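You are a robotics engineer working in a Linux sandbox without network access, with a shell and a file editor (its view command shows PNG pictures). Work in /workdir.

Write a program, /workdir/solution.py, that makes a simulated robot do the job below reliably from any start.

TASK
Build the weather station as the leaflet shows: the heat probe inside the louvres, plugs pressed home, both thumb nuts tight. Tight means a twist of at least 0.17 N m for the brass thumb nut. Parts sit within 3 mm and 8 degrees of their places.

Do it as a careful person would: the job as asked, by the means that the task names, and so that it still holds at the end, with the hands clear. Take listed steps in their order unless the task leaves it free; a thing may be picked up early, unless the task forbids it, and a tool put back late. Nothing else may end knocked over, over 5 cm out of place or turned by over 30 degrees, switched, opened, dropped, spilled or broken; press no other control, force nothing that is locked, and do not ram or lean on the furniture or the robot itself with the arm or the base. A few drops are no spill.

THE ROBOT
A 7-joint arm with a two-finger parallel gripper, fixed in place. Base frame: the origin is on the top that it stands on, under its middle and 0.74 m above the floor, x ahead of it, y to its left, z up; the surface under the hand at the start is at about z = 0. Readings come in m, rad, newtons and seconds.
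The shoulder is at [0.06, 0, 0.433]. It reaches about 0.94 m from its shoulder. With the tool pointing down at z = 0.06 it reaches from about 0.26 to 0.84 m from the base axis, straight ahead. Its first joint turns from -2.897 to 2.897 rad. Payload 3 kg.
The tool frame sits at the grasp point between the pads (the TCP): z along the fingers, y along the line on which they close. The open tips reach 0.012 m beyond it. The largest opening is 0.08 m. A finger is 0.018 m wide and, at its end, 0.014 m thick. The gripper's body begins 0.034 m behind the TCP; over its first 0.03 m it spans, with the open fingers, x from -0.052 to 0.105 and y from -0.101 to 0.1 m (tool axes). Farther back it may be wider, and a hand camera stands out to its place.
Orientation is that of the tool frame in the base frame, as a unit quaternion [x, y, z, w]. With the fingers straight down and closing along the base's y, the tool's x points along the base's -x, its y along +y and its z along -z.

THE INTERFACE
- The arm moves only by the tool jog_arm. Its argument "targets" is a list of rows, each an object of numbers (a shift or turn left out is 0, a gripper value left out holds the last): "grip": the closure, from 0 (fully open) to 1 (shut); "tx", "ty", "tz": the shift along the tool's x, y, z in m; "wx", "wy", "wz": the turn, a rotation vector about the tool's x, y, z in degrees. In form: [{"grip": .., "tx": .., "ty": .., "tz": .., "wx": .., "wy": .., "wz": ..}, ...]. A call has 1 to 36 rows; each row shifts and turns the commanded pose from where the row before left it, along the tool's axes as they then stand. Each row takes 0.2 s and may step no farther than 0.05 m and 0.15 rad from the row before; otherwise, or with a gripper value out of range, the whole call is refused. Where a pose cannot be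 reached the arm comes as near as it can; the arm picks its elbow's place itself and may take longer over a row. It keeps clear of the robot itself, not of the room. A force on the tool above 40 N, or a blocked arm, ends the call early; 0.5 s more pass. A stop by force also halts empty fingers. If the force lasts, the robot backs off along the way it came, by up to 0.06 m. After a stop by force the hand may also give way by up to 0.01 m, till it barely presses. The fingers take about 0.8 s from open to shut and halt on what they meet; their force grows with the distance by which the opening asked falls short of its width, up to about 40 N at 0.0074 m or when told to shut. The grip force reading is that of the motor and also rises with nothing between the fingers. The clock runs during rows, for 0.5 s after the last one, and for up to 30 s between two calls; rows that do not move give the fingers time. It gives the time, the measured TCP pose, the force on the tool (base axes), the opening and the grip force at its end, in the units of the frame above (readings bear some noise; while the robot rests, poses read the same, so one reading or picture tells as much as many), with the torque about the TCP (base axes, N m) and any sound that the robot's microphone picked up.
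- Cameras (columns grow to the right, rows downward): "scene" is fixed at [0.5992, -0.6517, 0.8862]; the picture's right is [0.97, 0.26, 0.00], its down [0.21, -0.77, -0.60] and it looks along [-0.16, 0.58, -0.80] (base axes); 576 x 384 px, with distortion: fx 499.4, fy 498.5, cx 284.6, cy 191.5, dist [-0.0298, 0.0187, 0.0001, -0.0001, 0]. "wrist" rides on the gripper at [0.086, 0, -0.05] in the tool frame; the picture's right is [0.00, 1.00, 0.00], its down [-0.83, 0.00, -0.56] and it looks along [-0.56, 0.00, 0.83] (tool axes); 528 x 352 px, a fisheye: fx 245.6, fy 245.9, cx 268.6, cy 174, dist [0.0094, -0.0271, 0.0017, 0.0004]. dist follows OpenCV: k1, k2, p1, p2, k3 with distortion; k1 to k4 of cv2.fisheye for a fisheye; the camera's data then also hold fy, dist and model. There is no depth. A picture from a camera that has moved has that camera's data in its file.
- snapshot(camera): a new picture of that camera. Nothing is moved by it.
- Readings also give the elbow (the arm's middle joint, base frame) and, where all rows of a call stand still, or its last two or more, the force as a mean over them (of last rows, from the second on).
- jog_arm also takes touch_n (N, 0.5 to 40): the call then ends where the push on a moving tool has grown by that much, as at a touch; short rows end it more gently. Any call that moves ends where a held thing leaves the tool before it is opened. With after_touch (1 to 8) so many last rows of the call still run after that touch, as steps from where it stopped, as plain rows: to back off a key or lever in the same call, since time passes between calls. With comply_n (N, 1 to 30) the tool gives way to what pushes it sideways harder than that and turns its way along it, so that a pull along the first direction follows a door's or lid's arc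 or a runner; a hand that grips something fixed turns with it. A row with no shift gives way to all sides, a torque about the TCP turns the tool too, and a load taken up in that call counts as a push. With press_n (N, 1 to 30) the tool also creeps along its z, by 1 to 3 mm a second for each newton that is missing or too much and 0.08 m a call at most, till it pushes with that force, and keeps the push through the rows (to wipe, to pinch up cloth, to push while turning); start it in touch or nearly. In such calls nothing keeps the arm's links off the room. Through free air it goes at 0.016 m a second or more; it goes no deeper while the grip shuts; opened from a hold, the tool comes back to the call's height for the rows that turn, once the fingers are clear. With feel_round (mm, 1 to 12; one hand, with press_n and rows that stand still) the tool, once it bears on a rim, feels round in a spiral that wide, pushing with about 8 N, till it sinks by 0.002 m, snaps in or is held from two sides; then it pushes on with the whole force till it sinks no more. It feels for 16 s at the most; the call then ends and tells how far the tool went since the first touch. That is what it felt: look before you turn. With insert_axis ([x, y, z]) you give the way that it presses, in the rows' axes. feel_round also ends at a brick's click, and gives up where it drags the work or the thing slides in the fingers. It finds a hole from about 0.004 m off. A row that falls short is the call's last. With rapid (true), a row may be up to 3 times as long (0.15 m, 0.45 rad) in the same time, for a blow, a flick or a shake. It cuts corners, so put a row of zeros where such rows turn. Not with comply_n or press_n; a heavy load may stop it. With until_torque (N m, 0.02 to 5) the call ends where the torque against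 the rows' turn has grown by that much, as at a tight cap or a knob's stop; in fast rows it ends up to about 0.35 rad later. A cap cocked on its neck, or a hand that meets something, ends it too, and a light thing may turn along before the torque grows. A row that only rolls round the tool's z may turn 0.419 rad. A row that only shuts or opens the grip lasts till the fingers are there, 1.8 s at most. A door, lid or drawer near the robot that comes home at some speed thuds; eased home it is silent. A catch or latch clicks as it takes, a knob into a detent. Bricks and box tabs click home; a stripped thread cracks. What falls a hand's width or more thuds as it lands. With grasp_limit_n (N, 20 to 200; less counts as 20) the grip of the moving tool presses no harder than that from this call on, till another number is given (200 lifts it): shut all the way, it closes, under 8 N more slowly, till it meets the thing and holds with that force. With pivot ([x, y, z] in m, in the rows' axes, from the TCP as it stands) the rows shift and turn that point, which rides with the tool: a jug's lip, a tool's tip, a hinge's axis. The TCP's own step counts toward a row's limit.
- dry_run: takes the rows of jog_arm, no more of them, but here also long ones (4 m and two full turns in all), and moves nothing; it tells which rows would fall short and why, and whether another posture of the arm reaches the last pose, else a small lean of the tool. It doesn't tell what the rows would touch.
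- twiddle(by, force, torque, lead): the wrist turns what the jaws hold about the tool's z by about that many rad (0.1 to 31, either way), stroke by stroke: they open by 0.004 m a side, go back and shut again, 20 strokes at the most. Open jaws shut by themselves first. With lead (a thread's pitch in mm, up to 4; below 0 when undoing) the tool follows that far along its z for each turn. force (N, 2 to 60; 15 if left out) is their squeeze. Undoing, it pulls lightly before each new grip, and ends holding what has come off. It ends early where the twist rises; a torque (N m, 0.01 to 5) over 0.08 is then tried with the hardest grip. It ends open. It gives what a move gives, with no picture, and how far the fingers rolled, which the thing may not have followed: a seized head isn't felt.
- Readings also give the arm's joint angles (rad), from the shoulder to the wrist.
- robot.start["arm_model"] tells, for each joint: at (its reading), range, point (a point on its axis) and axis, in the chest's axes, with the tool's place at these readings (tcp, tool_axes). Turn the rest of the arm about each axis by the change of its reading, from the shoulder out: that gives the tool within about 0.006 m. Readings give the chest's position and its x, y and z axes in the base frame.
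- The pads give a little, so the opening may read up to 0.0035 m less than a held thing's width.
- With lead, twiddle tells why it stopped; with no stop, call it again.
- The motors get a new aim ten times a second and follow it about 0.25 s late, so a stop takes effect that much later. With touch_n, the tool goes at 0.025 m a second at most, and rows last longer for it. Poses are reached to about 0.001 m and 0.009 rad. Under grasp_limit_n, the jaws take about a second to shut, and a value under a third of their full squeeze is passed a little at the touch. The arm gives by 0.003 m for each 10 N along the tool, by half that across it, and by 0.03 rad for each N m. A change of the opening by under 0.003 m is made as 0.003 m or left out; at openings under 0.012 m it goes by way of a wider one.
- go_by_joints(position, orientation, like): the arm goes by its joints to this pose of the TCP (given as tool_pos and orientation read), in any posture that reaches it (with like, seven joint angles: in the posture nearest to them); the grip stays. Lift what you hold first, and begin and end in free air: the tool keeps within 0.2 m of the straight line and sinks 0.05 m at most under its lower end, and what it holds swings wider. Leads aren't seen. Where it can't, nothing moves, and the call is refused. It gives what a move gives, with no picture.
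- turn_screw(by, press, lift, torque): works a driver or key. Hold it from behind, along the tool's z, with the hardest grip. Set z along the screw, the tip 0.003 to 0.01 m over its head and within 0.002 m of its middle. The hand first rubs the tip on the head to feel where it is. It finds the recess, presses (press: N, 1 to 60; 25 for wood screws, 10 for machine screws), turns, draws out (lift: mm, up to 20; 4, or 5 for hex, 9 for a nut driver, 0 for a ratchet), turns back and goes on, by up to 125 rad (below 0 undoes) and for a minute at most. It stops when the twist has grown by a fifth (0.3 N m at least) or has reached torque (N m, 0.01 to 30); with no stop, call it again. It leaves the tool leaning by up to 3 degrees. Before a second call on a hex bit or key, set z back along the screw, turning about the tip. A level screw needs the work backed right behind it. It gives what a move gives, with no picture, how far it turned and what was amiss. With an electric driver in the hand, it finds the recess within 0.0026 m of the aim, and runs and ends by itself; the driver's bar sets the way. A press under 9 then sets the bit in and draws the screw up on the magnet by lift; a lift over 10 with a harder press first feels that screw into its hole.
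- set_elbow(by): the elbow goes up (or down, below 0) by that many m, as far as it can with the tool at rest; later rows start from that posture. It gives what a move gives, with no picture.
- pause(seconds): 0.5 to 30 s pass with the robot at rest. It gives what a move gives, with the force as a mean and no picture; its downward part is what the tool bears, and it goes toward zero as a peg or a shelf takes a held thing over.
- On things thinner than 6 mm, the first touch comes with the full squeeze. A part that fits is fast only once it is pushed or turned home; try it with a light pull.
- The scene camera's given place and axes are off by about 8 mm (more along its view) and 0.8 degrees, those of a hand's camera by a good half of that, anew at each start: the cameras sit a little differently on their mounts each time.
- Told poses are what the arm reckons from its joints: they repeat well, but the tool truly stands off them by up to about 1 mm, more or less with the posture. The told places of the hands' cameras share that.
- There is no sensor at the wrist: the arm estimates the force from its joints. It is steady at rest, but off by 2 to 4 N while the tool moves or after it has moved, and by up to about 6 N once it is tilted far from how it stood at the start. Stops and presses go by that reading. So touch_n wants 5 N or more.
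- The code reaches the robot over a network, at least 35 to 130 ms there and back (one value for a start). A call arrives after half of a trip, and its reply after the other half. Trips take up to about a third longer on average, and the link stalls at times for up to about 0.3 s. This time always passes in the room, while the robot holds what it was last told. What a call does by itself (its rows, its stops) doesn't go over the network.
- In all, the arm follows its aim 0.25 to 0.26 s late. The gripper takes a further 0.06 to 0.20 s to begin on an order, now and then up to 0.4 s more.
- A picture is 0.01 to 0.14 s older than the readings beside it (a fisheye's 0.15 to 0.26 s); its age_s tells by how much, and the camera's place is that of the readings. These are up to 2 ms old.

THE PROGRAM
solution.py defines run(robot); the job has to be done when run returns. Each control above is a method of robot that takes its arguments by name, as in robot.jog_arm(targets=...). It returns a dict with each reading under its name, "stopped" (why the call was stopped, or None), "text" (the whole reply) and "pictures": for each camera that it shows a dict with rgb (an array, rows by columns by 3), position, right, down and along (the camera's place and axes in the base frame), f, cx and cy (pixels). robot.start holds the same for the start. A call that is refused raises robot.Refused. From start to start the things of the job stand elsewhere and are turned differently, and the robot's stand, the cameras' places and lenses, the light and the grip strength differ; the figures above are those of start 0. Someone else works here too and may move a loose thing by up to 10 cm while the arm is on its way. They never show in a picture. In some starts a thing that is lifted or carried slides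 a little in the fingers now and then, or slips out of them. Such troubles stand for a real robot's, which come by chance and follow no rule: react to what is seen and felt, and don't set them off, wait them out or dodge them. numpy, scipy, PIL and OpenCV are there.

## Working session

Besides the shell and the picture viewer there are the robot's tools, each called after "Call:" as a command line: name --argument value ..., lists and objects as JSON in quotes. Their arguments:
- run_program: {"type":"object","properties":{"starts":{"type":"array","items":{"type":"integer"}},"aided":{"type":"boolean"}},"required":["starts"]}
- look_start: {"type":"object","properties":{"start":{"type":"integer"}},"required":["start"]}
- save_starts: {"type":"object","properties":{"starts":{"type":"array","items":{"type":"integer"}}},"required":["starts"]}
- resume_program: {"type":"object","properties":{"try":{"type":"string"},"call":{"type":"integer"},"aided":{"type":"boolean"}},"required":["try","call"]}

Start 0 reads:
time_s: 0.0
tool_pos: [0.3838, -0.3853, 0.2808]
orientation: [-0.001, 1.0, -0.001, 0.0]
ft_force: [0.0, 0.0, 0.0]
moment: [0.0, 0.0, 0.0]
finger_gap: 0.08
gripper_force: 0.0
joint angles: [-0.822, 0.099, -0.049, 2.379, 0.007, 0.661, -0.878]
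elbow: [0.134, -0.0859, 0.7391]
chest position: [-0.0001, -0.0, 0.4328]
chest axes: [[1.0, 0.0, 0.0], [0.0, 1.0, 0.0], [0.0, 0.0, 1.0]]
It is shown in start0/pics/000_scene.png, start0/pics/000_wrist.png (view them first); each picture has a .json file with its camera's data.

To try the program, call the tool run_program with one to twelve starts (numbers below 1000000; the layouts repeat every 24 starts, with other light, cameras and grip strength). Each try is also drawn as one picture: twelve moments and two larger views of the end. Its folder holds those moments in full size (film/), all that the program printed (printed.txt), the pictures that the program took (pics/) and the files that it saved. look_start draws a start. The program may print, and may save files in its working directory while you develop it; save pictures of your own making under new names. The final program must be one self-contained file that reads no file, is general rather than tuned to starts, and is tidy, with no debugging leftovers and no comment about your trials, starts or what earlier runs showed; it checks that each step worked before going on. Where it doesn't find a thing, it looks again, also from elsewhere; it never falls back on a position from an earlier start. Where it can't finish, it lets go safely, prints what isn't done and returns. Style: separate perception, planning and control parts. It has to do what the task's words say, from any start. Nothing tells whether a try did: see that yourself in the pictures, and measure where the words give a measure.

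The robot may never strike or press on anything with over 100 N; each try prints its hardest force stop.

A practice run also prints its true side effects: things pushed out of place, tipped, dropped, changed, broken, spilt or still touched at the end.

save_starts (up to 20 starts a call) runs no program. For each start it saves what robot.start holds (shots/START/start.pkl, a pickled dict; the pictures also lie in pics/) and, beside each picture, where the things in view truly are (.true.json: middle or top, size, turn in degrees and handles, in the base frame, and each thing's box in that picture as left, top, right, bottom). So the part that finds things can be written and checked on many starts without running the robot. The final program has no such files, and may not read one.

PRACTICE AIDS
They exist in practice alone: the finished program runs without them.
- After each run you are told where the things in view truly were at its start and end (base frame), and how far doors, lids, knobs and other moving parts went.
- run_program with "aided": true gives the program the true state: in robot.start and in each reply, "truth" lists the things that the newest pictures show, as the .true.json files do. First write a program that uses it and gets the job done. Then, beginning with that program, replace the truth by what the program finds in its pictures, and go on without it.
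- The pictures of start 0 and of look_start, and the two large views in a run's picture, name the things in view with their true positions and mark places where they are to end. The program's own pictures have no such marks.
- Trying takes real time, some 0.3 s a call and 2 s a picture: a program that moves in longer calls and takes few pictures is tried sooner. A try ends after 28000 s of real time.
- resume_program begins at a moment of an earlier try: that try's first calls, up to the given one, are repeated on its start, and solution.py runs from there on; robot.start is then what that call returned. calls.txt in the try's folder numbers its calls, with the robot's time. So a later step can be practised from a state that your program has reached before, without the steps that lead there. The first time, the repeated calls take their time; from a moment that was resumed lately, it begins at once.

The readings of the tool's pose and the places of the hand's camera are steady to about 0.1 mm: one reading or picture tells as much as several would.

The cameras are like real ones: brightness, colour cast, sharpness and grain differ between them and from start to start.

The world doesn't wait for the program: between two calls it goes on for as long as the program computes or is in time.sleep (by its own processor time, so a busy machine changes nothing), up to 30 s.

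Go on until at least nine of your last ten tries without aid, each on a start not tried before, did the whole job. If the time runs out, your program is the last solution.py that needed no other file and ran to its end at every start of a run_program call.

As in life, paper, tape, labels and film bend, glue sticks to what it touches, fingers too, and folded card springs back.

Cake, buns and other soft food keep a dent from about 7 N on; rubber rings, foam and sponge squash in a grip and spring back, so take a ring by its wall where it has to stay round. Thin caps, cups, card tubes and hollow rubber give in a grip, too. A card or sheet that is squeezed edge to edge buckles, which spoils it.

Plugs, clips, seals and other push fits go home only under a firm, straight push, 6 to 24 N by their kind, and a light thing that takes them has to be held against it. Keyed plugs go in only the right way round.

```bash
cd /workdir; ls -laR . | head -50; cat start0/pics/*.json; nproc; free -g; python3 -V
```

```text
.:
total 16
drwxr-xr-x  4 agent agent 4096 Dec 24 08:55 .
drwxr-xr-x 22 root  root  4096 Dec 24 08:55 ..
drwxr-xr-x  2 agent agent 4096 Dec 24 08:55 pics
drwxr-xr-x  3 agent agent 4096 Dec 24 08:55 start0

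./pics:
total 8
drwxr-xr-x 2 agent agent 4096 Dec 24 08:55 .
drwxr-xr-x 4 agent agent 4096 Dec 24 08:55 ..

./start0:
total 12
drwxr-xr-x 3 agent agent 4096 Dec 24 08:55 .
drwxr-xr-x 4 agent agent 4096 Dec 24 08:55 ..
drwxr-xr-x 2 agent agent 4096 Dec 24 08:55 pics

./start0/pics:
total 700
drwxr-xr-x 2 agent agent   4096 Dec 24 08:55 .
drwxr-xr-x 3 agent agent   4096 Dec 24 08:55 ..
-rw-r--r-- 1 agent agent    274 Jan  1  1970 000_scene.json
-rw-r--r-- 1 agent agent 397918 Jan  1  1970 000_scene.png
-rw-r--r-- 1 agent agent    274 Jan  1  1970 000_wrist.json
-rw-r--r-- 1 agent agent 297575 Jan  1  1970 000_wrist.png
{"position": [0.5992, -0.6517, 0.8862], "right": [0.9656, 0.26, 0.0], "down": [0.2085, -0.7742, -0.5976], "along": [-0.1554, 0.577, -0.8018], "f": 499.4, "cx": 284.6, "cy": 191.5, "fy": 498.5, "dist": [-0.0298, 0.0187, 0.0001, -0.0001, 0], "model": "radial", "age_s": 0.043}{"position": [0.2975, -0.3845, 0.3304], "right": [-0.0021, 1.0, -0.0033], "down": [0.8268, 0.0036, 0.5626], "along": [0.5626, -0.0015, -0.8268], "f": 245.6, "cx": 268.6, "cy": 174.0, "fy": 245.9, "dist": [0.0094, -0.0271, 0.0017, 0.0004], "model": "fisheye", "age_s": 0.196}2
               total        used        free      shared  buff/cache   available
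Mem:               3           0           3           0           0           3
Swap:              0           0           0
Python 3.13.15
```

View /workdir/start0/pics/000_scene.png

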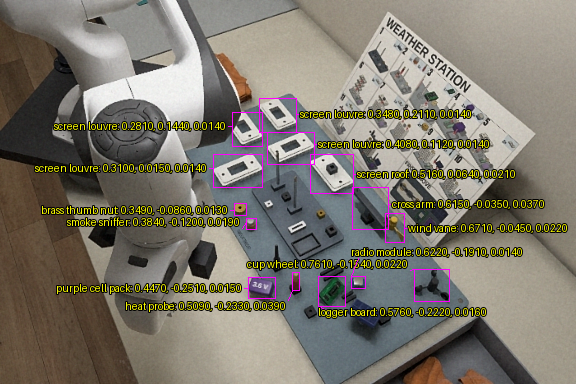

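View /workdir/start0/pics/000_wrist.png

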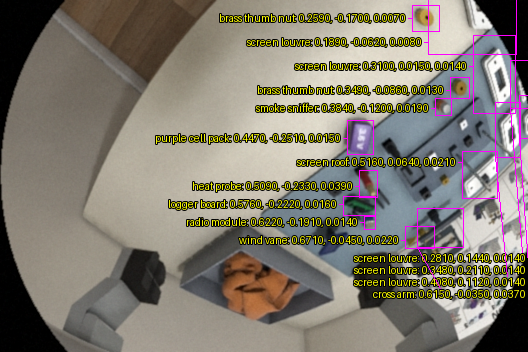

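Call:
save_starts --starts '[0,1,2,3,4,5,6,7,8,9,10,11,12,13,14,15,16,17,18,19]'

```text
shots/0: start.pkl, pics/000_scene.true.json, pics/000_wrist.true.json
shots/1: start.pkl, pics/000_scene.true.json, pics/000_wrist.true.json
shots/2: start.pkl, pics/000_scene.true.json, pics/000_wrist.true.json
shots/3: start.pkl, pics/000_scene.true.json, pics/000_wrist.true.json
shots/4: start.pkl, pics/000_scene.true.json, pics/000_wrist.true.json
shots/5: start.pkl, pics/000_scene.true.json, pics/000_wrist.true.json
shots/6: start.pkl, pics/000_scene.true.json, pics/000_wrist.true.json
shots/7: start.pkl, pics/000_scene.true.json, pics/000_wrist.true.json
shots/8: start.pkl, pics/000_scene.true.json, pics/000_wrist.true.json
shots/9: start.pkl, pics/000_scene.true.json, pics/000_wrist.true.json
shots/10: start.pkl, pics/000_scene.true.json, pics/000_wrist.true.json
shots/11: start.pkl, pics/000_scene.true.json, pics/000_wrist.true.json
shots/12: start.pkl, pics/000_scene.true.json, pics/000_wrist.true.json
shots/13: start.pkl, pics/000_scene.true.json, pics/000_wrist.true.json
shots/14: start.pkl, pics/000_scene.true.json, pics/000_wrist.true.json
shots/15: start.pkl, pics/000_scene.true.json, pics/000_wrist.true.json
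shots/16: start.pkl, pics/000_scene.true.json, pics/000_wrist.true.json
shots/17: start.pkl, pics/000_scene.true.json, pics/000_wrist.true.json
shots/18: start.pkl, pics/000_scene.true.json, pics/000_wrist.true.json
shots/19: start.pkl, pics/000_scene.true.json, pics/000_wrist.true.json
```

```bash
cd /workdir; ls shots/0 shots/0/pics; cat shots/0/pics/000_scene.true.json; echo; cat shots/0/pics/000_wrist.true.json; python3 -c "
import pickle
s=pickle.load(open('shots/0/start.pkl','rb'))
for k,v in s.items():
    if k=='pictures':
        for c,p in v.items(): print(c,{a:(b if a!='rgb' else b.shape) for a,b in p.items()})
    else: print(k,repr(v))
"; pip list 2>/dev/null; which gcc g++ cc clang
```

```text
shots/0:
pics
start.pkl

shots/0/pics:
000_scene.json
000_scene.png
000_scene.true.json
000_wrist.json
000_wrist.png
000_wrist.true.json
{"time_s": 0.0, "things": [{"name": "purple cell pack", "centre": [0.447, -0.251, 0.015], "size": [0.028, 0.044, 0.022], "yaw": -91.0, "tilt": 10, "foot_top_z": [0.0, 0.03], "box": [248, 277, 275, 298]}, {"name": "screen louvre", "centre": [0.189, -0.062, 0.008], "size": [0.1, 0.056, 0.015], "yaw": 20.0, "tilt": 0, "foot_top_z": [0.0, 0.015]}, {"name": "screen louvre", "centre": [0.281, 0.144, 0.014], "size": [0.1, 0.056, 0.015], "yaw": -45.0, "tilt": 0, "foot_top_z": [0.006, 0.021], "box": [232, 112, 262, 146]}, {"name": "screen louvre", "centre": [0.348, 0.211, 0.014], "size": [0.1, 0.056, 0.015], "yaw": -45.0, "tilt": 0, "foot_top_z": [0.006, 0.021], "box": [259, 98, 296, 132]}, {"name": "screen louvre", "centre": [0.31, 0.015, 0.014], "size": [0.1, 0.056, 0.015], "yaw": 45.0, "tilt": 0, "foot_top_z": [0.006, 0.021], "box": [213, 154, 262, 187]}, {"name": "screen louvre", "centre": [0.408, 0.112, 0.014], "size": [0.1, 0.056, 0.015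], "yaw": 45.0, "tilt": 0, "foot_top_z": [0.006, 0.021], "box": [267, 132, 314, 164]}, {"name": "screen roof", "centre": [0.516, 0.064, 0.021], "size": [0.1, 0.056, 0.029], "yaw": -45.0, "tilt": 0, "foot_top_z": [0.006, 0.035], "box": [310, 154, 353, 193]}, {"name": "cup wheel", "centre": [0.761, -0.154, 0.022], "size": [0.06, 0.067, 0.032], "yaw": 89.0, "tilt": 0, "foot_top_z": [0.006, 0.038], "box": [414, 269, 449, 301]}, {"name": "wind vane", "centre": [0.671, -0.045, 0.022], "size": [0.071, 0.016, 0.032], "yaw": -52.0, "tilt": 0, "foot_top_z": [0.006, 0.038], "box": [385, 213, 404, 242]}, {"name": "heat probe", "centre": [0.509, -0.233, 0.039], "size": [0.014, 0.014, 0.063], "yaw": -45.0, "tilt": 0, "foot_top_z": [0.007, 0.07], "box": [292, 272, 299, 290]}, {"name": "smoke sniffer", "centre": [0.384, -0.12, 0.019], "size": [0.019, 0.019, 0.027], "yaw": -145.0, "tilt": 0, "foot_top_z": [0.006, 0.033], "box": [246, 218, 256, 229]}, {"name": "logger board", "centre": [0.576, -0.222, 0.016], "size": [0.028, 0.052, 0.024], "yaw": 155.0, "tilt": 33, "foot_top_z": [-0.001, 0.034], "box": [318, 276, 345, 306]}, {"name": "radio module", "centre": [0.622, -0.191, 0.014], "size": [0.018, 0.026, 0.016], "yaw": -77.0, "tilt": 0, "foot_top_z": [0.006, 0.022], "box": [351, 276, 365, 288]}, {"name": "brass thumb nut", "centre": [0.259, -0.17, 0.007], "size": [0.025, 0.025, 0.014], "yaw": -48.0, "tilt": 0, "foot_top_z": [0.0, 0.014]}, {"name": "brass thumb nut", "centre": [0.349, -0.086, 0.013], "size": [0.025, 0.025, 0.014], "yaw": 126.0, "tilt": 0, "foot_top_z": [0.006, 0.02], "box": [234, 203, 246, 215]}, {"name": "cross arm", "centre": [0.615, -0.035, 0.037], "size": [0.108, 0.014, 0.059], "yaw": -45.0, "tilt": 0, "foot_top_z": [0.007, 0.066], "box": [352, 187, 388, 229]}]}
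{"time_s": 0.0, "things": [{"name": "purple cell pack", "centre": [0.447, -0.251, 0.015], "size": [0.028, 0.044, 0.022], "yaw": -91.0, "tilt": 10, "foot_top_z": [0.0, 0.03], "box": [347, 120, 373, 154]}, {"name": "screen louvre", "centre": [0.189, -0.062, 0.008], "size": [0.1, 0.056, 0.015], "yaw": 20.0, "tilt": 0, "foot_top_z": [0.0, 0.015], "box": [428, -55, 516, 54]}, {"name": "screen louvre", "centre": [0.281, 0.144, 0.014], "size": [0.1, 0.056, 0.015], "yaw": -45.0, "tilt": 0, "foot_top_z": [0.006, 0.021], "box": [510, 60, 534, 108]}, {"name": "screen louvre", "centre": [0.348, 0.211, 0.014], "size": [0.1, 0.056, 0.015], "yaw": -45.0, "tilt": 0, "foot_top_z": [0.006, 0.021], "box": [519, 95, 538, 138]}, {"name": "screen louvre", "centre": [0.31, 0.015, 0.014], "size": [0.1, 0.056, 0.015], "yaw": 45.0, "tilt": 0, "foot_top_z": [0.006, 0.021], "box": [473, 35, 515, 113]}, {"name": "screen louvre", "centre": [0.408, 0.112, 0.014], "size": [0.1, 0.056, 0.015], "yaw": 45.0, "tilt": 0, "foot_top_z": [0.006, 0.021], "box": [495, 102, 520, 157]}, {"name": "screen roof", "centre": [0.516, 0.064, 0.021], "size": [0.1, 0.056, 0.029], "yaw": -45.0, "tilt": 0, "foot_top_z": [0.006, 0.035], "box": [462, 151, 497, 198]}, {"name": "cup wheel", "centre": [0.761, -0.154, 0.022], "size": [0.06, 0.067, 0.032], "yaw": 89.0, "tilt": 0, "foot_top_z": [0.006, 0.038]}, {"name": "wind vane", "centre": [0.671, -0.045, 0.022], "size": [0.071, 0.016, 0.032], "yaw": -52.0, "tilt": 0, "foot_top_z": [0.006, 0.038], "box": [405, 226, 434, 248]}, {"name": "heat probe", "centre": [0.509, -0.233, 0.039], "size": [0.014, 0.014, 0.063], "yaw": -45.0, "tilt": 0, "foot_top_z": [0.007, 0.07], "box": [359, 170, 377, 197]}, {"name": "smoke sniffer", "centre": [0.384, -0.12, 0.019], "size": [0.019, 0.019, 0.027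], "yaw": -145.0, "tilt": 0, "foot_top_z": [0.006, 0.033], "box": [435, 98, 451, 115]}, {"name": "logger board", "centre": [0.576, -0.222, 0.016], "size": [0.028, 0.052, 0.024], "yaw": 155.0, "tilt": 33, "foot_top_z": [-0.001, 0.034], "box": [343, 196, 375, 215]}, {"name": "radio module", "centre": [0.622, -0.191, 0.014], "size": [0.018, 0.026, 0.016], "yaw": -77.0, "tilt": 0, "foot_top_z": [0.006, 0.022], "box": [364, 216, 375, 229]}, {"name": "brass thumb nut", "centre": [0.259, -0.17, 0.007], "size": [0.025, 0.025, 0.014], "yaw": -48.0, "tilt": 0, "foot_top_z": [0.0, 0.014], "box": [412, 5, 439, 31]}, {"name": "brass thumb nut", "centre": [0.349, -0.086, 0.013], "size": [0.025, 0.025, 0.014], "yaw": 126.0, "tilt": 0, "foot_top_z": [0.006, 0.02], "box": [450, 77, 469, 98]}, {"name": "cross arm", "centre": [0.615, -0.035, 0.037], "size": [0.108, 0.014, 0.059], "yaw": -45.0, "tilt": 0, "foot_top_z": [0.007, 0.066], "box": [417, 208, 463, 247]}]}stopped None
text 'time_s: 0.0\ntool_pos: [0.3838, -0.3853, 0.2808]\norientation: [-0.001, 1.0, -0.001, 0.0]\nft_force: [0.0, 0.0, 0.0]\nmoment: [0.0, 0.0, 0.0]\nfinger_gap: 0.08\ngripper_force: 0.0\njoint angles: [-0.822, 0.099, -0.049, 2.379, 0.007, 0.661, -0.878]\nelbow: [0.134, -0.0859, 0.7391]\nchest position: [-0.0001, -0.0, 0.4328]\nchest axes: [[1.0, 0.0, 0.0], [0.0, 1.0, 0.0], [0.0, 0.0, 1.0]]'
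time_s 0.0
tool_pos [0.3838, -0.3853, 0.2808]
orientation [-0.001, 1.0, -0.001, 0.0]
ft_force [0.0, 0.0, 0.0]
moment [0.0, 0.0, 0.0]
finger_gap 0.08
gripper_force 0.0
joint angles [-0.822, 0.099, -0.049, 2.379, 0.007, 0.661, -0.878]
elbow [0.134, -0.0859, 0.7391]
chest position [-0.0001, -0.0, 0.4328]
chest axes [[1.0, 0.0, 0.0], [0.0, 1.0, 0.0], [0.0, 0.0, 1.0]]
scene {'position': array([ 0.5992, -0.6517,  0.8862]), 'right': array([0.9656, 0.26  , 0.    ]), 'down': array([ 0.2085, -0.7742, -0.5976]), 'along': array([-0.1554,  0.577 , -0.8018]), 'f': 499.4, 'cx': 284.6, 'cy': 191.5, 'fy': 498.5, 'dist': array([-0.0298,  0.0187,  0.0001, -0.0001,  0.    ]), 'model': 'radial', 'age_s': 0.043, 'rgb': (384, 576, 3)}
wrist {'position': array([ 0.2975, -0.3845,  0.3304]), 'right': array([-0.0021,  1.    , -0.0033]), 'down': array([0.8268, 0.0036, 0.5626]), 'along': array([ 0.5626, -0.0015, -0.8268]), 'f': 245.6, 'cx': 268.6, 'cy': 174.0, 'fy': 245.9, 'dist': array([ 0.0094, -0.0271,  0.0017,  0.0004]), 'model': 'fisheye', 'age_s': 0.196, 'rgb': (352, 528, 3)}
arm_model {'at': [-0.8224, 0.09966, -0.04922, 2.37871, 0.0075, 0.66183, -0.8786], 'range': [[-2.86234, 2.86234], [-1.72788, 1.72788], [-2.86234, 2.86234], [0.10472, 3.03687], [-2.86234, 2.86234], [-0.57596, 3.12414], [-3.64774, 2.07694]], 'point': [[0.06, 0.0, 0.0], [0.06, 0.0, 0.0], [0.0814, -0.023, 0.3145], [0.1342, -0.0859, 0.3063], [0.3273, -0.3173, 0.0545], [0.3273, -0.3173, 0.0545], [0.3837, -0.3852, -0.0523]], 'axis': [[0.0, 0.0, 1.0], [0.7327, 0.6805, 0.0], [0.0677, -0.0729, 0.995], [0.7652, 0.6438, -0.0049], [0.3935, -0.4737, -0.7879], [0.769, 0.6393, -0.0003], [0.0008, -0.0015, -1.0]], 'slides': [False, False, False, False, False, False, False], 'tcp': [0.3838, -0.3853, -0.1523], 'tool_axes': [[-1.0, -0.0014, -0.0008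], [-0.0014, 1.0, -0.0015], [0.0008, -0.0015, -1.0]]}which: no gcc in (/usr/local/sbin:/usr/local/bin:/usr/sbin:/usr/bin:/sbin:/bin)
which: no g++ in (/usr/local/sbin:/usr/local/bin:/usr/sbin:/usr/bin:/sbin:/bin)
which: no cc in (/usr/local/sbin:/usr/local/bin:/usr/sbin:/usr/bin:/sbin:/bin)
which: no clang in (/usr/local/sbin:/usr/local/bin:/usr/sbin:/usr/bin:/sbin:/bin)
```

Call:
save_starts --starts '[20,21,22,23,24,25,26,27,28,29,30,31,48]'

```text
shots/20: start.pkl, pics/000_scene.true.json, pics/000_wrist.true.json
shots/21: start.pkl, pics/000_scene.true.json, pics/000_wrist.true.json
shots/22: start.pkl, pics/000_scene.true.json, pics/000_wrist.true.json
shots/23: start.pkl, pics/000_scene.true.json, pics/000_wrist.true.json
shots/24: start.pkl, pics/000_scene.true.json, pics/000_wrist.true.json
shots/25: start.pkl, pics/000_scene.true.json, pics/000_wrist.true.json
shots/26: start.pkl, pics/000_scene.true.json, pics/000_wrist.true.json
shots/27: start.pkl, pics/000_scene.true.json, pics/000_wrist.true.json
shots/28: start.pkl, pics/000_scene.true.json, pics/000_wrist.true.json
shots/29: start.pkl, pics/000_scene.true.json, pics/000_wrist.true.json
shots/30: start.pkl, pics/000_scene.true.json, pics/000_wrist.true.json
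shots/31: start.pkl, pics/000_scene.true.json, pics/000_wrist.true.json
shots/48: start.pkl, pics/000_scene.true.json, pics/000_wrist.true.json
```

```bash
cd /workdir; mkdir -p v; python3 -c "
import pickle,cv2,numpy as np, scipy
print(cv2.__version__, np.__version__, scipy.__version__)
s=pickle.load(open('shots/0/start.pkl','rb'))
im=s['pictures']['scene']['rgb']
cv2.imwrite('v/a.png',cv2.resize(im[:,180:560,::-1],None,fx=3.5,fy=3.5,interpolation=cv2.INTER_CUBIC))
for g in range(4):
    ims=[pickle.load(open(f'shots/{i}/start.pkl','rb'))['pictures']['scene']['rgb'][:,:,::-1] for i in range(g*6,g*6+6)]
    cv2.imwrite(f'v/m{g}.png',np.vstack([np.hstack(ims[i:i+3]) for i in (0,3)]))
"; python3 -c "
import pkgutil; print([m.name for m in pkgutil.iter_modules() if 'site-packages' in str(m.module_finder)])"
```

```text
4.12.0 2.3.5 1.16.1
['OpenGL', 'PIL', 'absl', 'etils', 'fsspec', 'glfw', 'importlib_resources', 'mujoco', 'numpy', 'scipy', 'typing_extensions', 'zipp']
```

View /workdir/v/a.png

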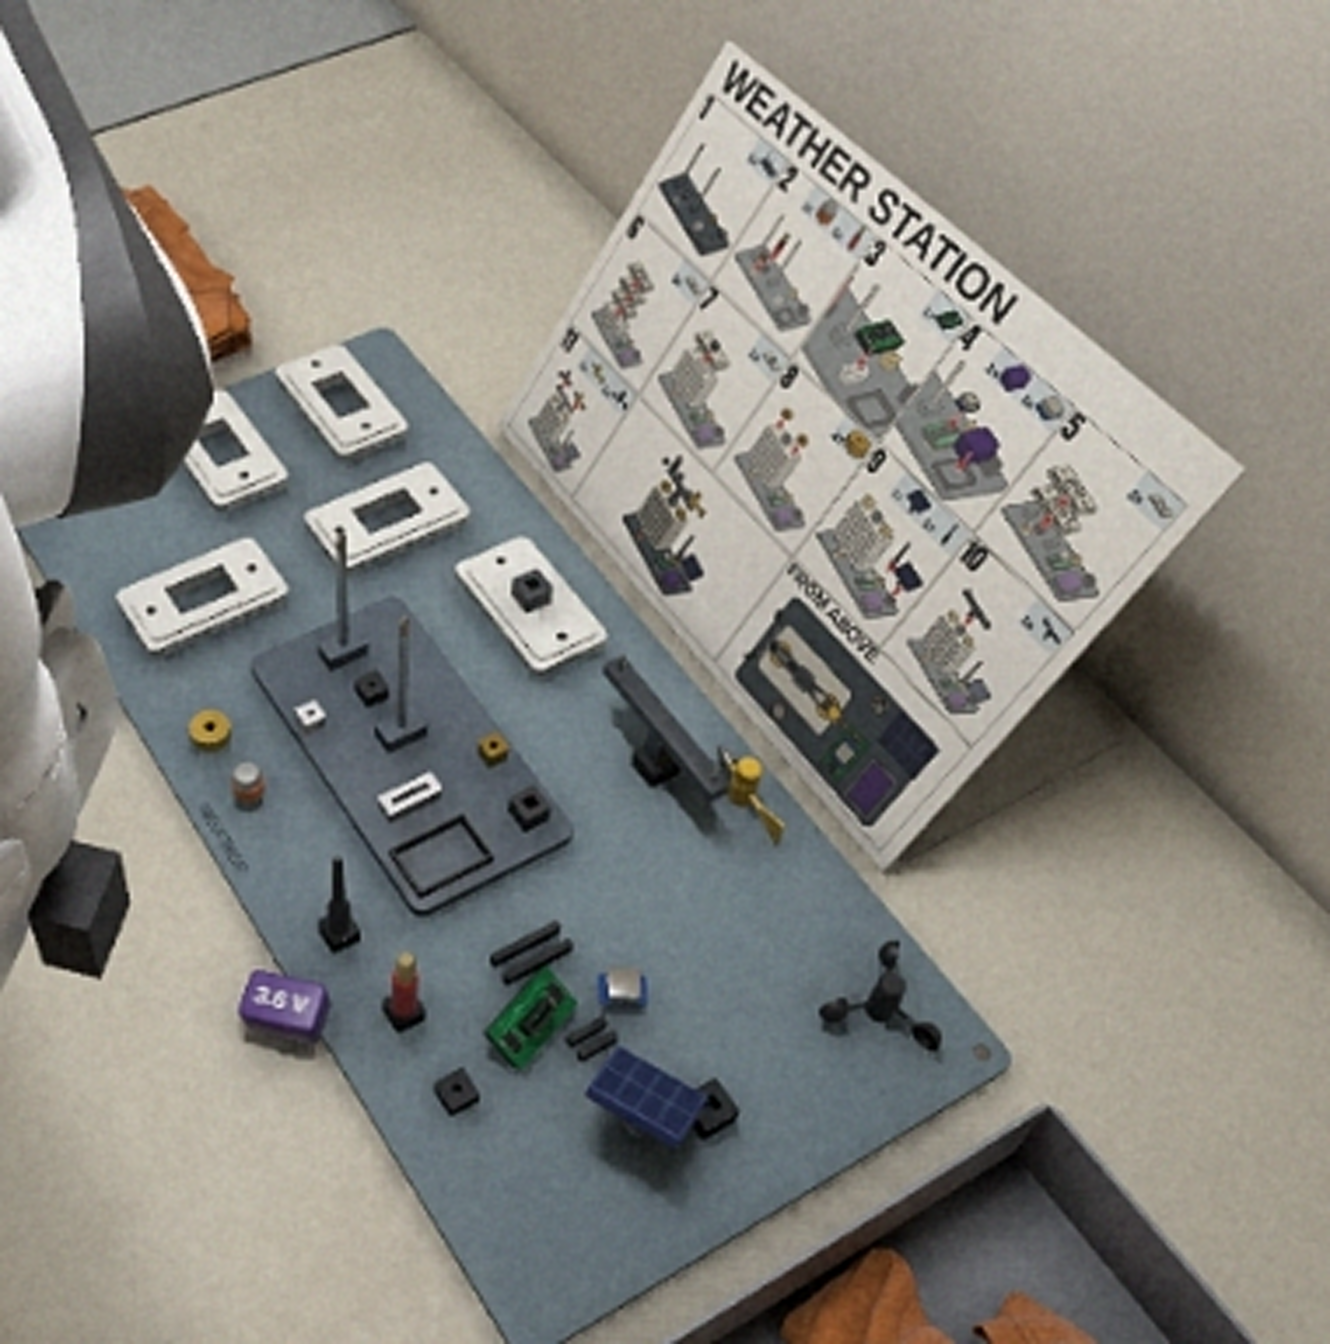

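View /workdir/v/m0.png

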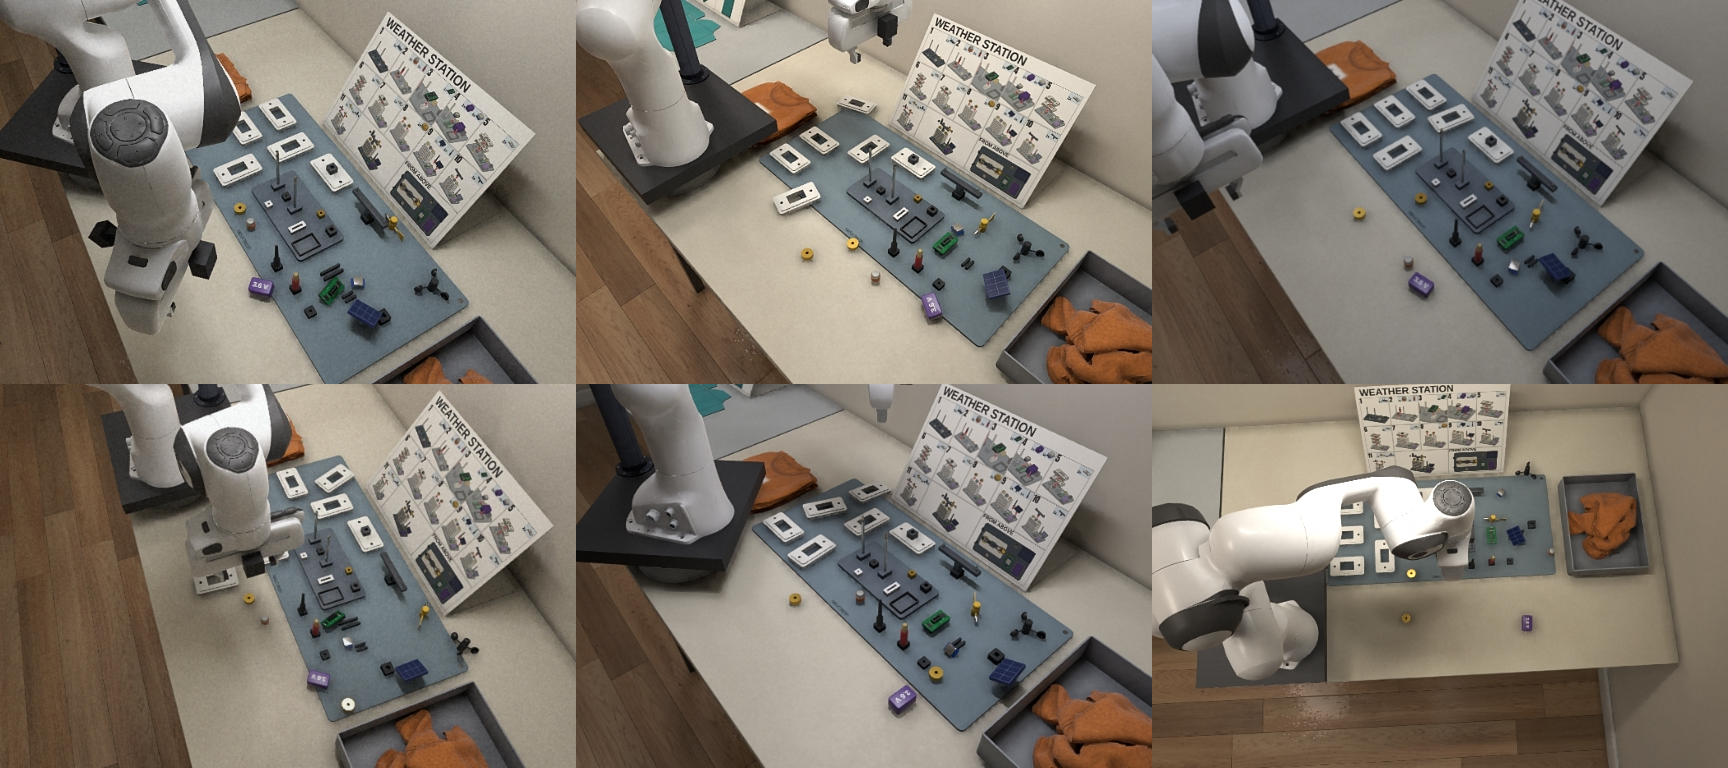

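View /workdir/v/m1.png

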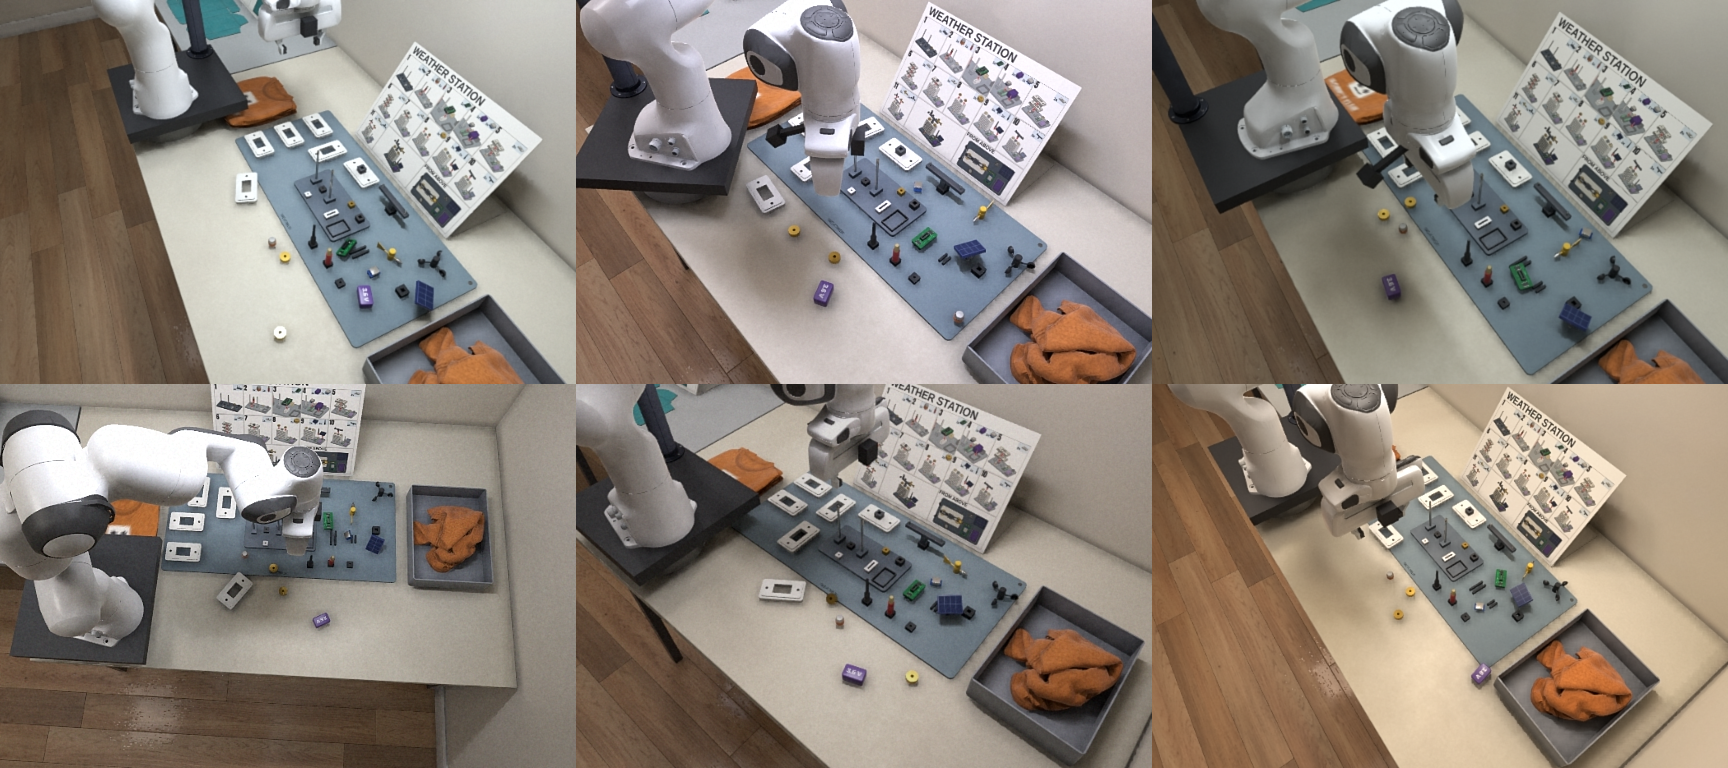

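View /workdir/v/m2.png

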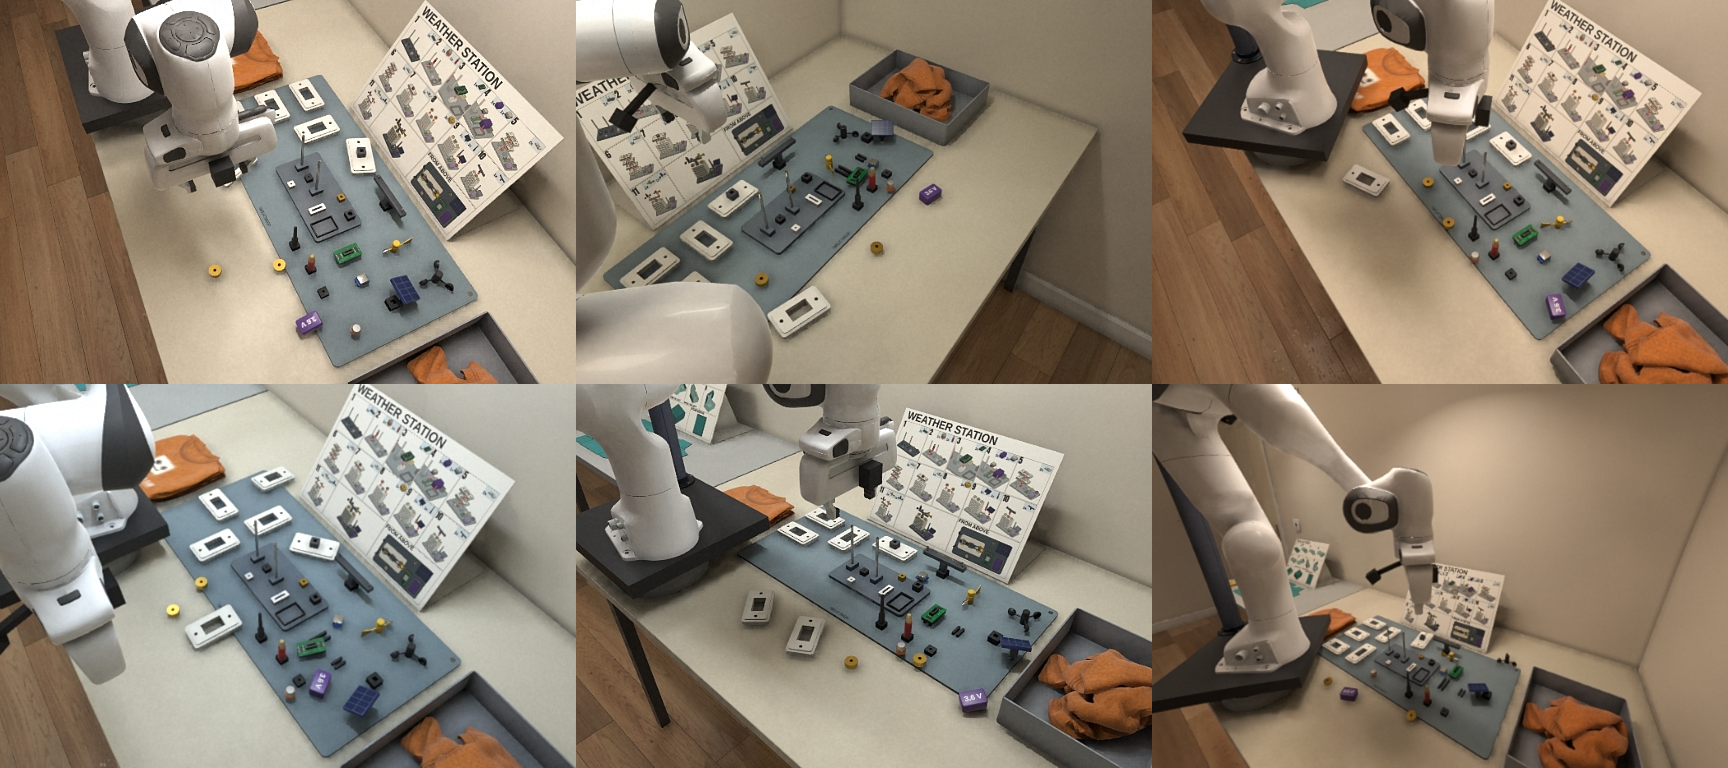

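View /workdir/v/m3.png

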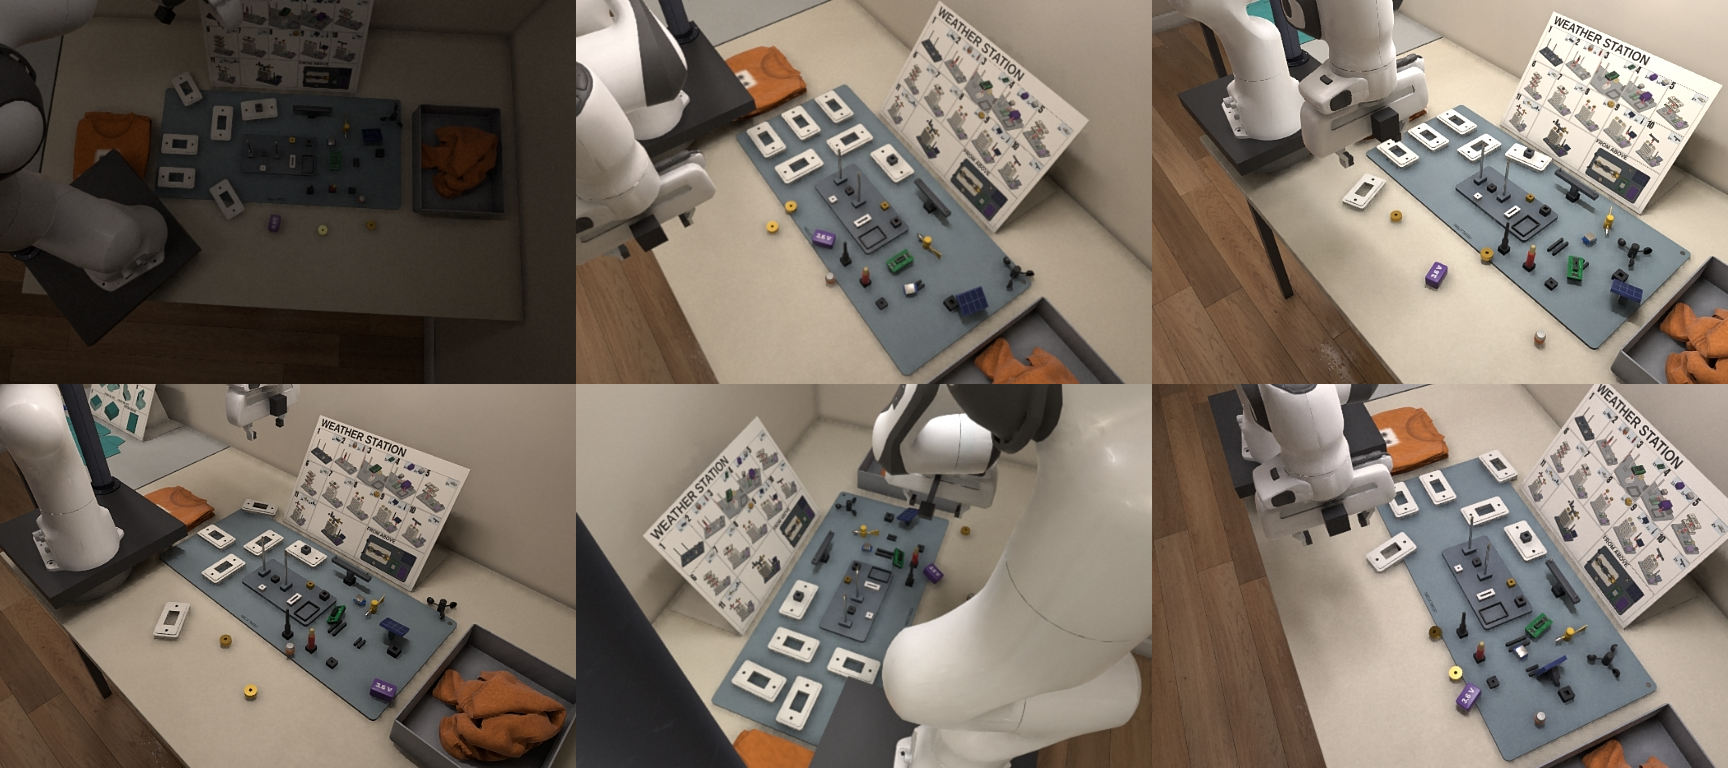

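```bash
cd /workdir; cat > tr.py <<'E'
import json,collections
def truth(i):
    d={}
    for c in('scene','wrist'):
        for t in json.load(open(f'/workdir/shots/{i}/pics/000_{c}.true.json'))['things']:
            d[(t['name'],tuple(t.get('centre',t.get('top',[]))))]=t
    return list(d.values())
if __name__=='__main__':
    by=collections.defaultdict(list)
    for i in list(range(26))+[48]:
        for t in truth(i): by[t['name']].append((i,t))
    for n,l in by.items():
        print(n,len(l),set(tuple(t['size']) for i,t in l), set(k for i,t in l for k in t))
        print('  '+' '.join(f"{i}:{t['tilt']}/{int(t['foot_top_z'][0]*1000)}-{int(t['foot_top_z'][1]*1000)}" for i,t in l))
E
python3 tr.py
```

```text
purple cell pack 27 {(0.028, 0.044, 0.022)} {'size', 'foot_top_z', 'tilt', 'yaw', 'box', 'centre', 'name'}
  0:10/0-30 1:14/0-33 2:0/0-22 3:0/6-28 4:0/0-22 5:0/0-22 6:0/6-28 7:0/0-22 8:0/0-22 9:0/0-22 10:0/0-22 11:10/0-29 12:13/0-31 13:0/0-22 14:0/6-28 15:0/6-28 16:12/0-32 17:0/0-22 18:0/0-22 19:0/6-28 20:0/0-22 21:0/6-28 22:11/0-31 23:10/0-31 24:10/0-30 25:14/0-33 48:10/0-30
screen louvre 134 {(0.1, 0.056, 0.015)} {'size', 'foot_top_z', 'tilt', 'yaw', 'box', 'centre', 'name'}
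  0:0/0-15 0:0/6-21 0:0/6-21 0:0/6-21 0:0/6-21 1:0/6-21 1:0/6-21 1:4/-1-18 1:5/-1-23 1:0/6-21 2:0/6-21 2:0/6-21 2:0/6-21 2:0/6-21 2:0/6-21 3:5/-1-23 3:0/6-21 3:0/6-21 3:0/0-15 3:0/6-21 4:0/6-21 4:0/6-21 4:5/-1-23 4:0/6-21 4:0/6-21 5:0/6-21 5:0/6-21 5:0/6-21 5:0/6-21 5:0/6-21 6:0/6-21 6:0/6-21 6:0/6-21 6:3/-1-18 6:0/6-21 7:0/0-15 7:0/6-21 7:5/-1-23 7:0/6-21 7:0/6-21 8:0/6-21 8:0/6-21 8:0/6-21 8:0/6-21 8:0/6-21 9:0/6-21 9:0/6-21 9:0/6-21 9:4/-1-18 9:0/6-21 10:0/0-15 10:0/6-21 10:0/6-21 10:0/6-21 10:0/6-21 11:0/6-21 11:0/6-21 11:0/6-21 11:0/6-21 11:0/6-21 12:0/6-21 12:0/6-21 12:0/6-21 12:5/-1-23 12:0/6-21 13:0/6-21 13:0/6-21 13:0/6-21 13:3/-1-17 13:0/6-21 14:0/6-21 14:0/6-21 14:0/6-21 14:0/0-15 14:0/6-21 15:5/-1-23 15:0/6-21 15:5/-1-23 15:0/6-21 15:0/6-21 16:0/0-15 16:0/6-21 16:0/6-21 16:0/0-15 16:0/6-21 17:0/6-21 17:0/6-21 17:0/6-21 17:0/6-21 17:0/6-21 18:0/6-21 18:0/6-21 18:5/-1-23 18:5/-1-23 18:0/6-21 19:0/6-21 19:0/6-21 19:0/6-21 19:0/6-21 19:0/6-21 20:0/6-21 20:0/6-21 20:0/6-21 20:0/0-15 20:0/6-21 21:0/0-15 21:0/6-21 21:5/-1-24 21:0/6-21 21:0/6-21 22:0/0-15 22:0/6-21 22:0/6-21 22:0/6-21 22:0/6-21 23:0/6-21 23:0/6-21 23:0/6-21 23:5/-1-23 23:0/6-21 24:0/0-15 24:0/6-21 24:0/6-21 24:0/6-21 24:0/6-21 25:0/6-21 25:4/-1-18 25:5/-1-23 25:0/6-21 48:0/0-15 48:0/6-21 48:0/6-21 48:0/6-21 48:0/6-21
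screen roof 27 {(0.1, 0.056, 0.029)} {'size', 'foot_top_z', 'tilt', 'yaw', 'box', 'centre', 'name'}
  0:0/6-35 1:0/6-35 2:0/6-35 3:0/6-35 4:0/6-35 5:0/6-35 6:0/6-35 7:0/6-35 8:0/6-35 9:0/6-35 10:0/6-35 11:0/6-35 12:0/6-35 13:0/6-35 14:0/6-35 15:0/6-35 16:0/6-35 17:0/6-35 18:0/6-35 19:0/6-35 20:0/6-35 21:0/6-35 22:0/6-35 23:0/6-35 24:0/6-35 25:0/6-35 48:0/6-35
cup wheel 27 {(0.06, 0.067, 0.032)} {'size', 'foot_top_z', 'tilt', 'yaw', 'box', 'centre', 'name'}
  0:0/6-38 1:0/6-38 2:0/6-38 3:31/-20-54 4:0/6-38 5:16/-8-44 6:0/6-38 7:0/6-38 8:0/6-38 9:0/6-38 10:0/6-38 11:0/6-38 12:0/6-38 13:0/6-38 14:0/6-38 15:0/6-38 16:0/6-38 17:7/-4-35 18:0/6-38 19:0/6-38 20:0/6-38 21:4/-3-35 22:0/6-38 23:0/6-38 24:0/6-38 25:0/6-38 48:0/6-38
wind vane 27 {(0.071, 0.016, 0.032)} {'size', 'foot_top_z', 'tilt', 'yaw', 'box', 'centre', 'name'}
  0:0/6-38 1:0/6-38 2:0/6-38 3:0/6-38 4:0/6-38 5:0/6-38 6:0/6-38 7:0/6-38 8:0/6-38 9:0/6-38 10:0/6-38 11:0/6-38 12:0/6-38 13:0/6-38 14:0/6-38 15:0/6-38 16:0/6-38 17:0/6-38 18:0/6-38 19:0/6-38 20:0/6-38 21:0/6-38 22:0/6-38 23:0/6-38 24:0/6-38 25:0/6-38 48:0/6-38
heat probe 27 {(0.014, 0.014, 0.063)} {'size', 'foot_top_z', 'tilt', 'yaw', 'box', 'centre', 'name'}
  0:0/7-70 1:0/7-70 2:0/7-70 3:0/7-70 4:0/7-70 5:0/7-70 6:0/7-70 7:0/7-70 8:0/7-70 9:0/7-70 10:0/7-70 11:0/7-70 12:0/7-70 13:0/7-70 14:0/7-70 15:0/7-70 16:0/7-70 17:0/7-70 18:0/7-70 19:0/7-70 20:0/7-70 21:0/7-70 22:0/7-70 23:0/7-70 24:0/7-70 25:0/7-70 48:0/7-70
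smoke sniffer 27 {(0.019, 0.019, 0.027)} {'size', 'foot_top_z', 'tilt', 'yaw', 'box', 'centre', 'name'}
  0:0/6-33 1:0/0-27 2:0/0-27 3:0/0-27 4:0/6-33 5:0/6-33 6:0/0-27 7:0/6-33 8:0/0-27 9:0/6-33 10:0/0-27 11:0/0-27 12:0/6-33 13:0/6-33 14:0/6-33 15:0/6-33 16:0/6-33 17:0/6-33 18:0/6-33 19:0/0-27 20:0/0-27 21:0/6-33 22:0/0-27 23:0/6-33 24:0/6-33 25:0/0-27 48:0/6-33
logger board 27 {(0.028, 0.052, 0.024)} {'size', 'foot_top_z', 'tilt', 'yaw', 'box', 'centre', 'name'}
  0:33/-1-34 1:0/7-31 2:0/7-31 3:33/-1-34 4:0/7-31 5:0/7-31 6:33/-1-34 7:0/7-31 8:2/5-31 9:0/6-30 10:0/7-31 11:0/6-30 12:0/7-31 13:0/6-30 14:0/7-31 15:4/5-33 16:0/7-31 17:0/6-30 18:0/7-31 19:0/7-31 20:0/6-30 21:33/-1-34 22:33/-1-34 23:0/6-30 24:33/-1-34 25:0/7-31 48:33/-1-34
radio module 27 {(0.018, 0.026, 0.016)} {'size', 'foot_top_z', 'tilt', 'yaw', 'box', 'centre', 'name'}
  0:0/6-22 1:0/6-22 2:0/6-22 3:0/6-22 4:38/1-25 5:0/6-22 6:0/8-24 7:0/6-22 8:0/6-22 9:38/1-25 10:0/6-22 11:0/6-22 12:0/8-24 13:0/6-22 14:0/8-24 15:0/6-22 16:0/6-22 17:0/6-22 18:0/6-22 19:17/3-27 20:0/6-22 21:0/6-22 22:0/6-22 23:8/5-25 24:0/6-22 25:0/6-22 48:0/6-22
brass thumb nut 54 {(0.025, 0.025, 0.014)} {'size', 'foot_top_z', 'tilt', 'yaw', 'box', 'centre', 'name'}
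  0:0/0-14 0:0/6-20 1:8/-1-17 1:0/0-14 2:0/0-14 2:0/6-20 3:0/0-14 3:0/6-20 4:0/6-20 4:0/0-14 5:0/6-20 5:0/0-14 6:0/0-14 6:0/0-14 7:0/0-14 7:0/0-14 8:0/6-20 8:0/0-14 9:0/0-14 9:0/6-20 10:36/-4-24 10:0/0-14 11:0/0-14 11:0/0-14 12:0/0-14 12:8/-1-17 13:0/0-14 13:0/6-20 14:0/6-20 14:0/6-20 15:0/6-20 15:0/0-14 16:0/6-20 16:0/0-14 17:0/0-14 17:26/-2-21 18:0/0-14 18:0/0-14 19:0/6-20 19:0/0-14 20:0/6-20 20:0/0-14 21:0/0-14 21:0/0-14 22:8/-1-17 22:0/0-14 23:7/-1-17 23:30/-3-22 24:0/0-14 24:0/6-20 25:8/-1-17 25:0/0-14 48:0/0-14 48:0/6-20
cross arm 27 {(0.108, 0.014, 0.059)} {'size', 'foot_top_z', 'tilt', 'yaw', 'box', 'centre', 'name'}
  0:0/7-66 1:0/7-66 2:0/7-66 3:0/7-66 4:0/7-66 5:0/7-66 6:0/7-66 7:0/7-66 8:0/7-66 9:0/7-66 10:0/7-66 11:0/7-66 12:0/7-66 13:0/7-66 14:0/7-66 15:0/7-66 16:0/7-66 17:0/7-66 18:0/7-66 19:0/7-66 20:0/7-66 21:0/7-66 22:0/7-66 23:0/7-66 24:0/7-66 25:0/7-66 48:0/7-66
stub aerial 1 {(0.013, 0.013, 0.083)} {'size', 'foot_top_z', 'tilt', 'yaw', 'box', 'centre', 'name'}
  25:0/7-90
```

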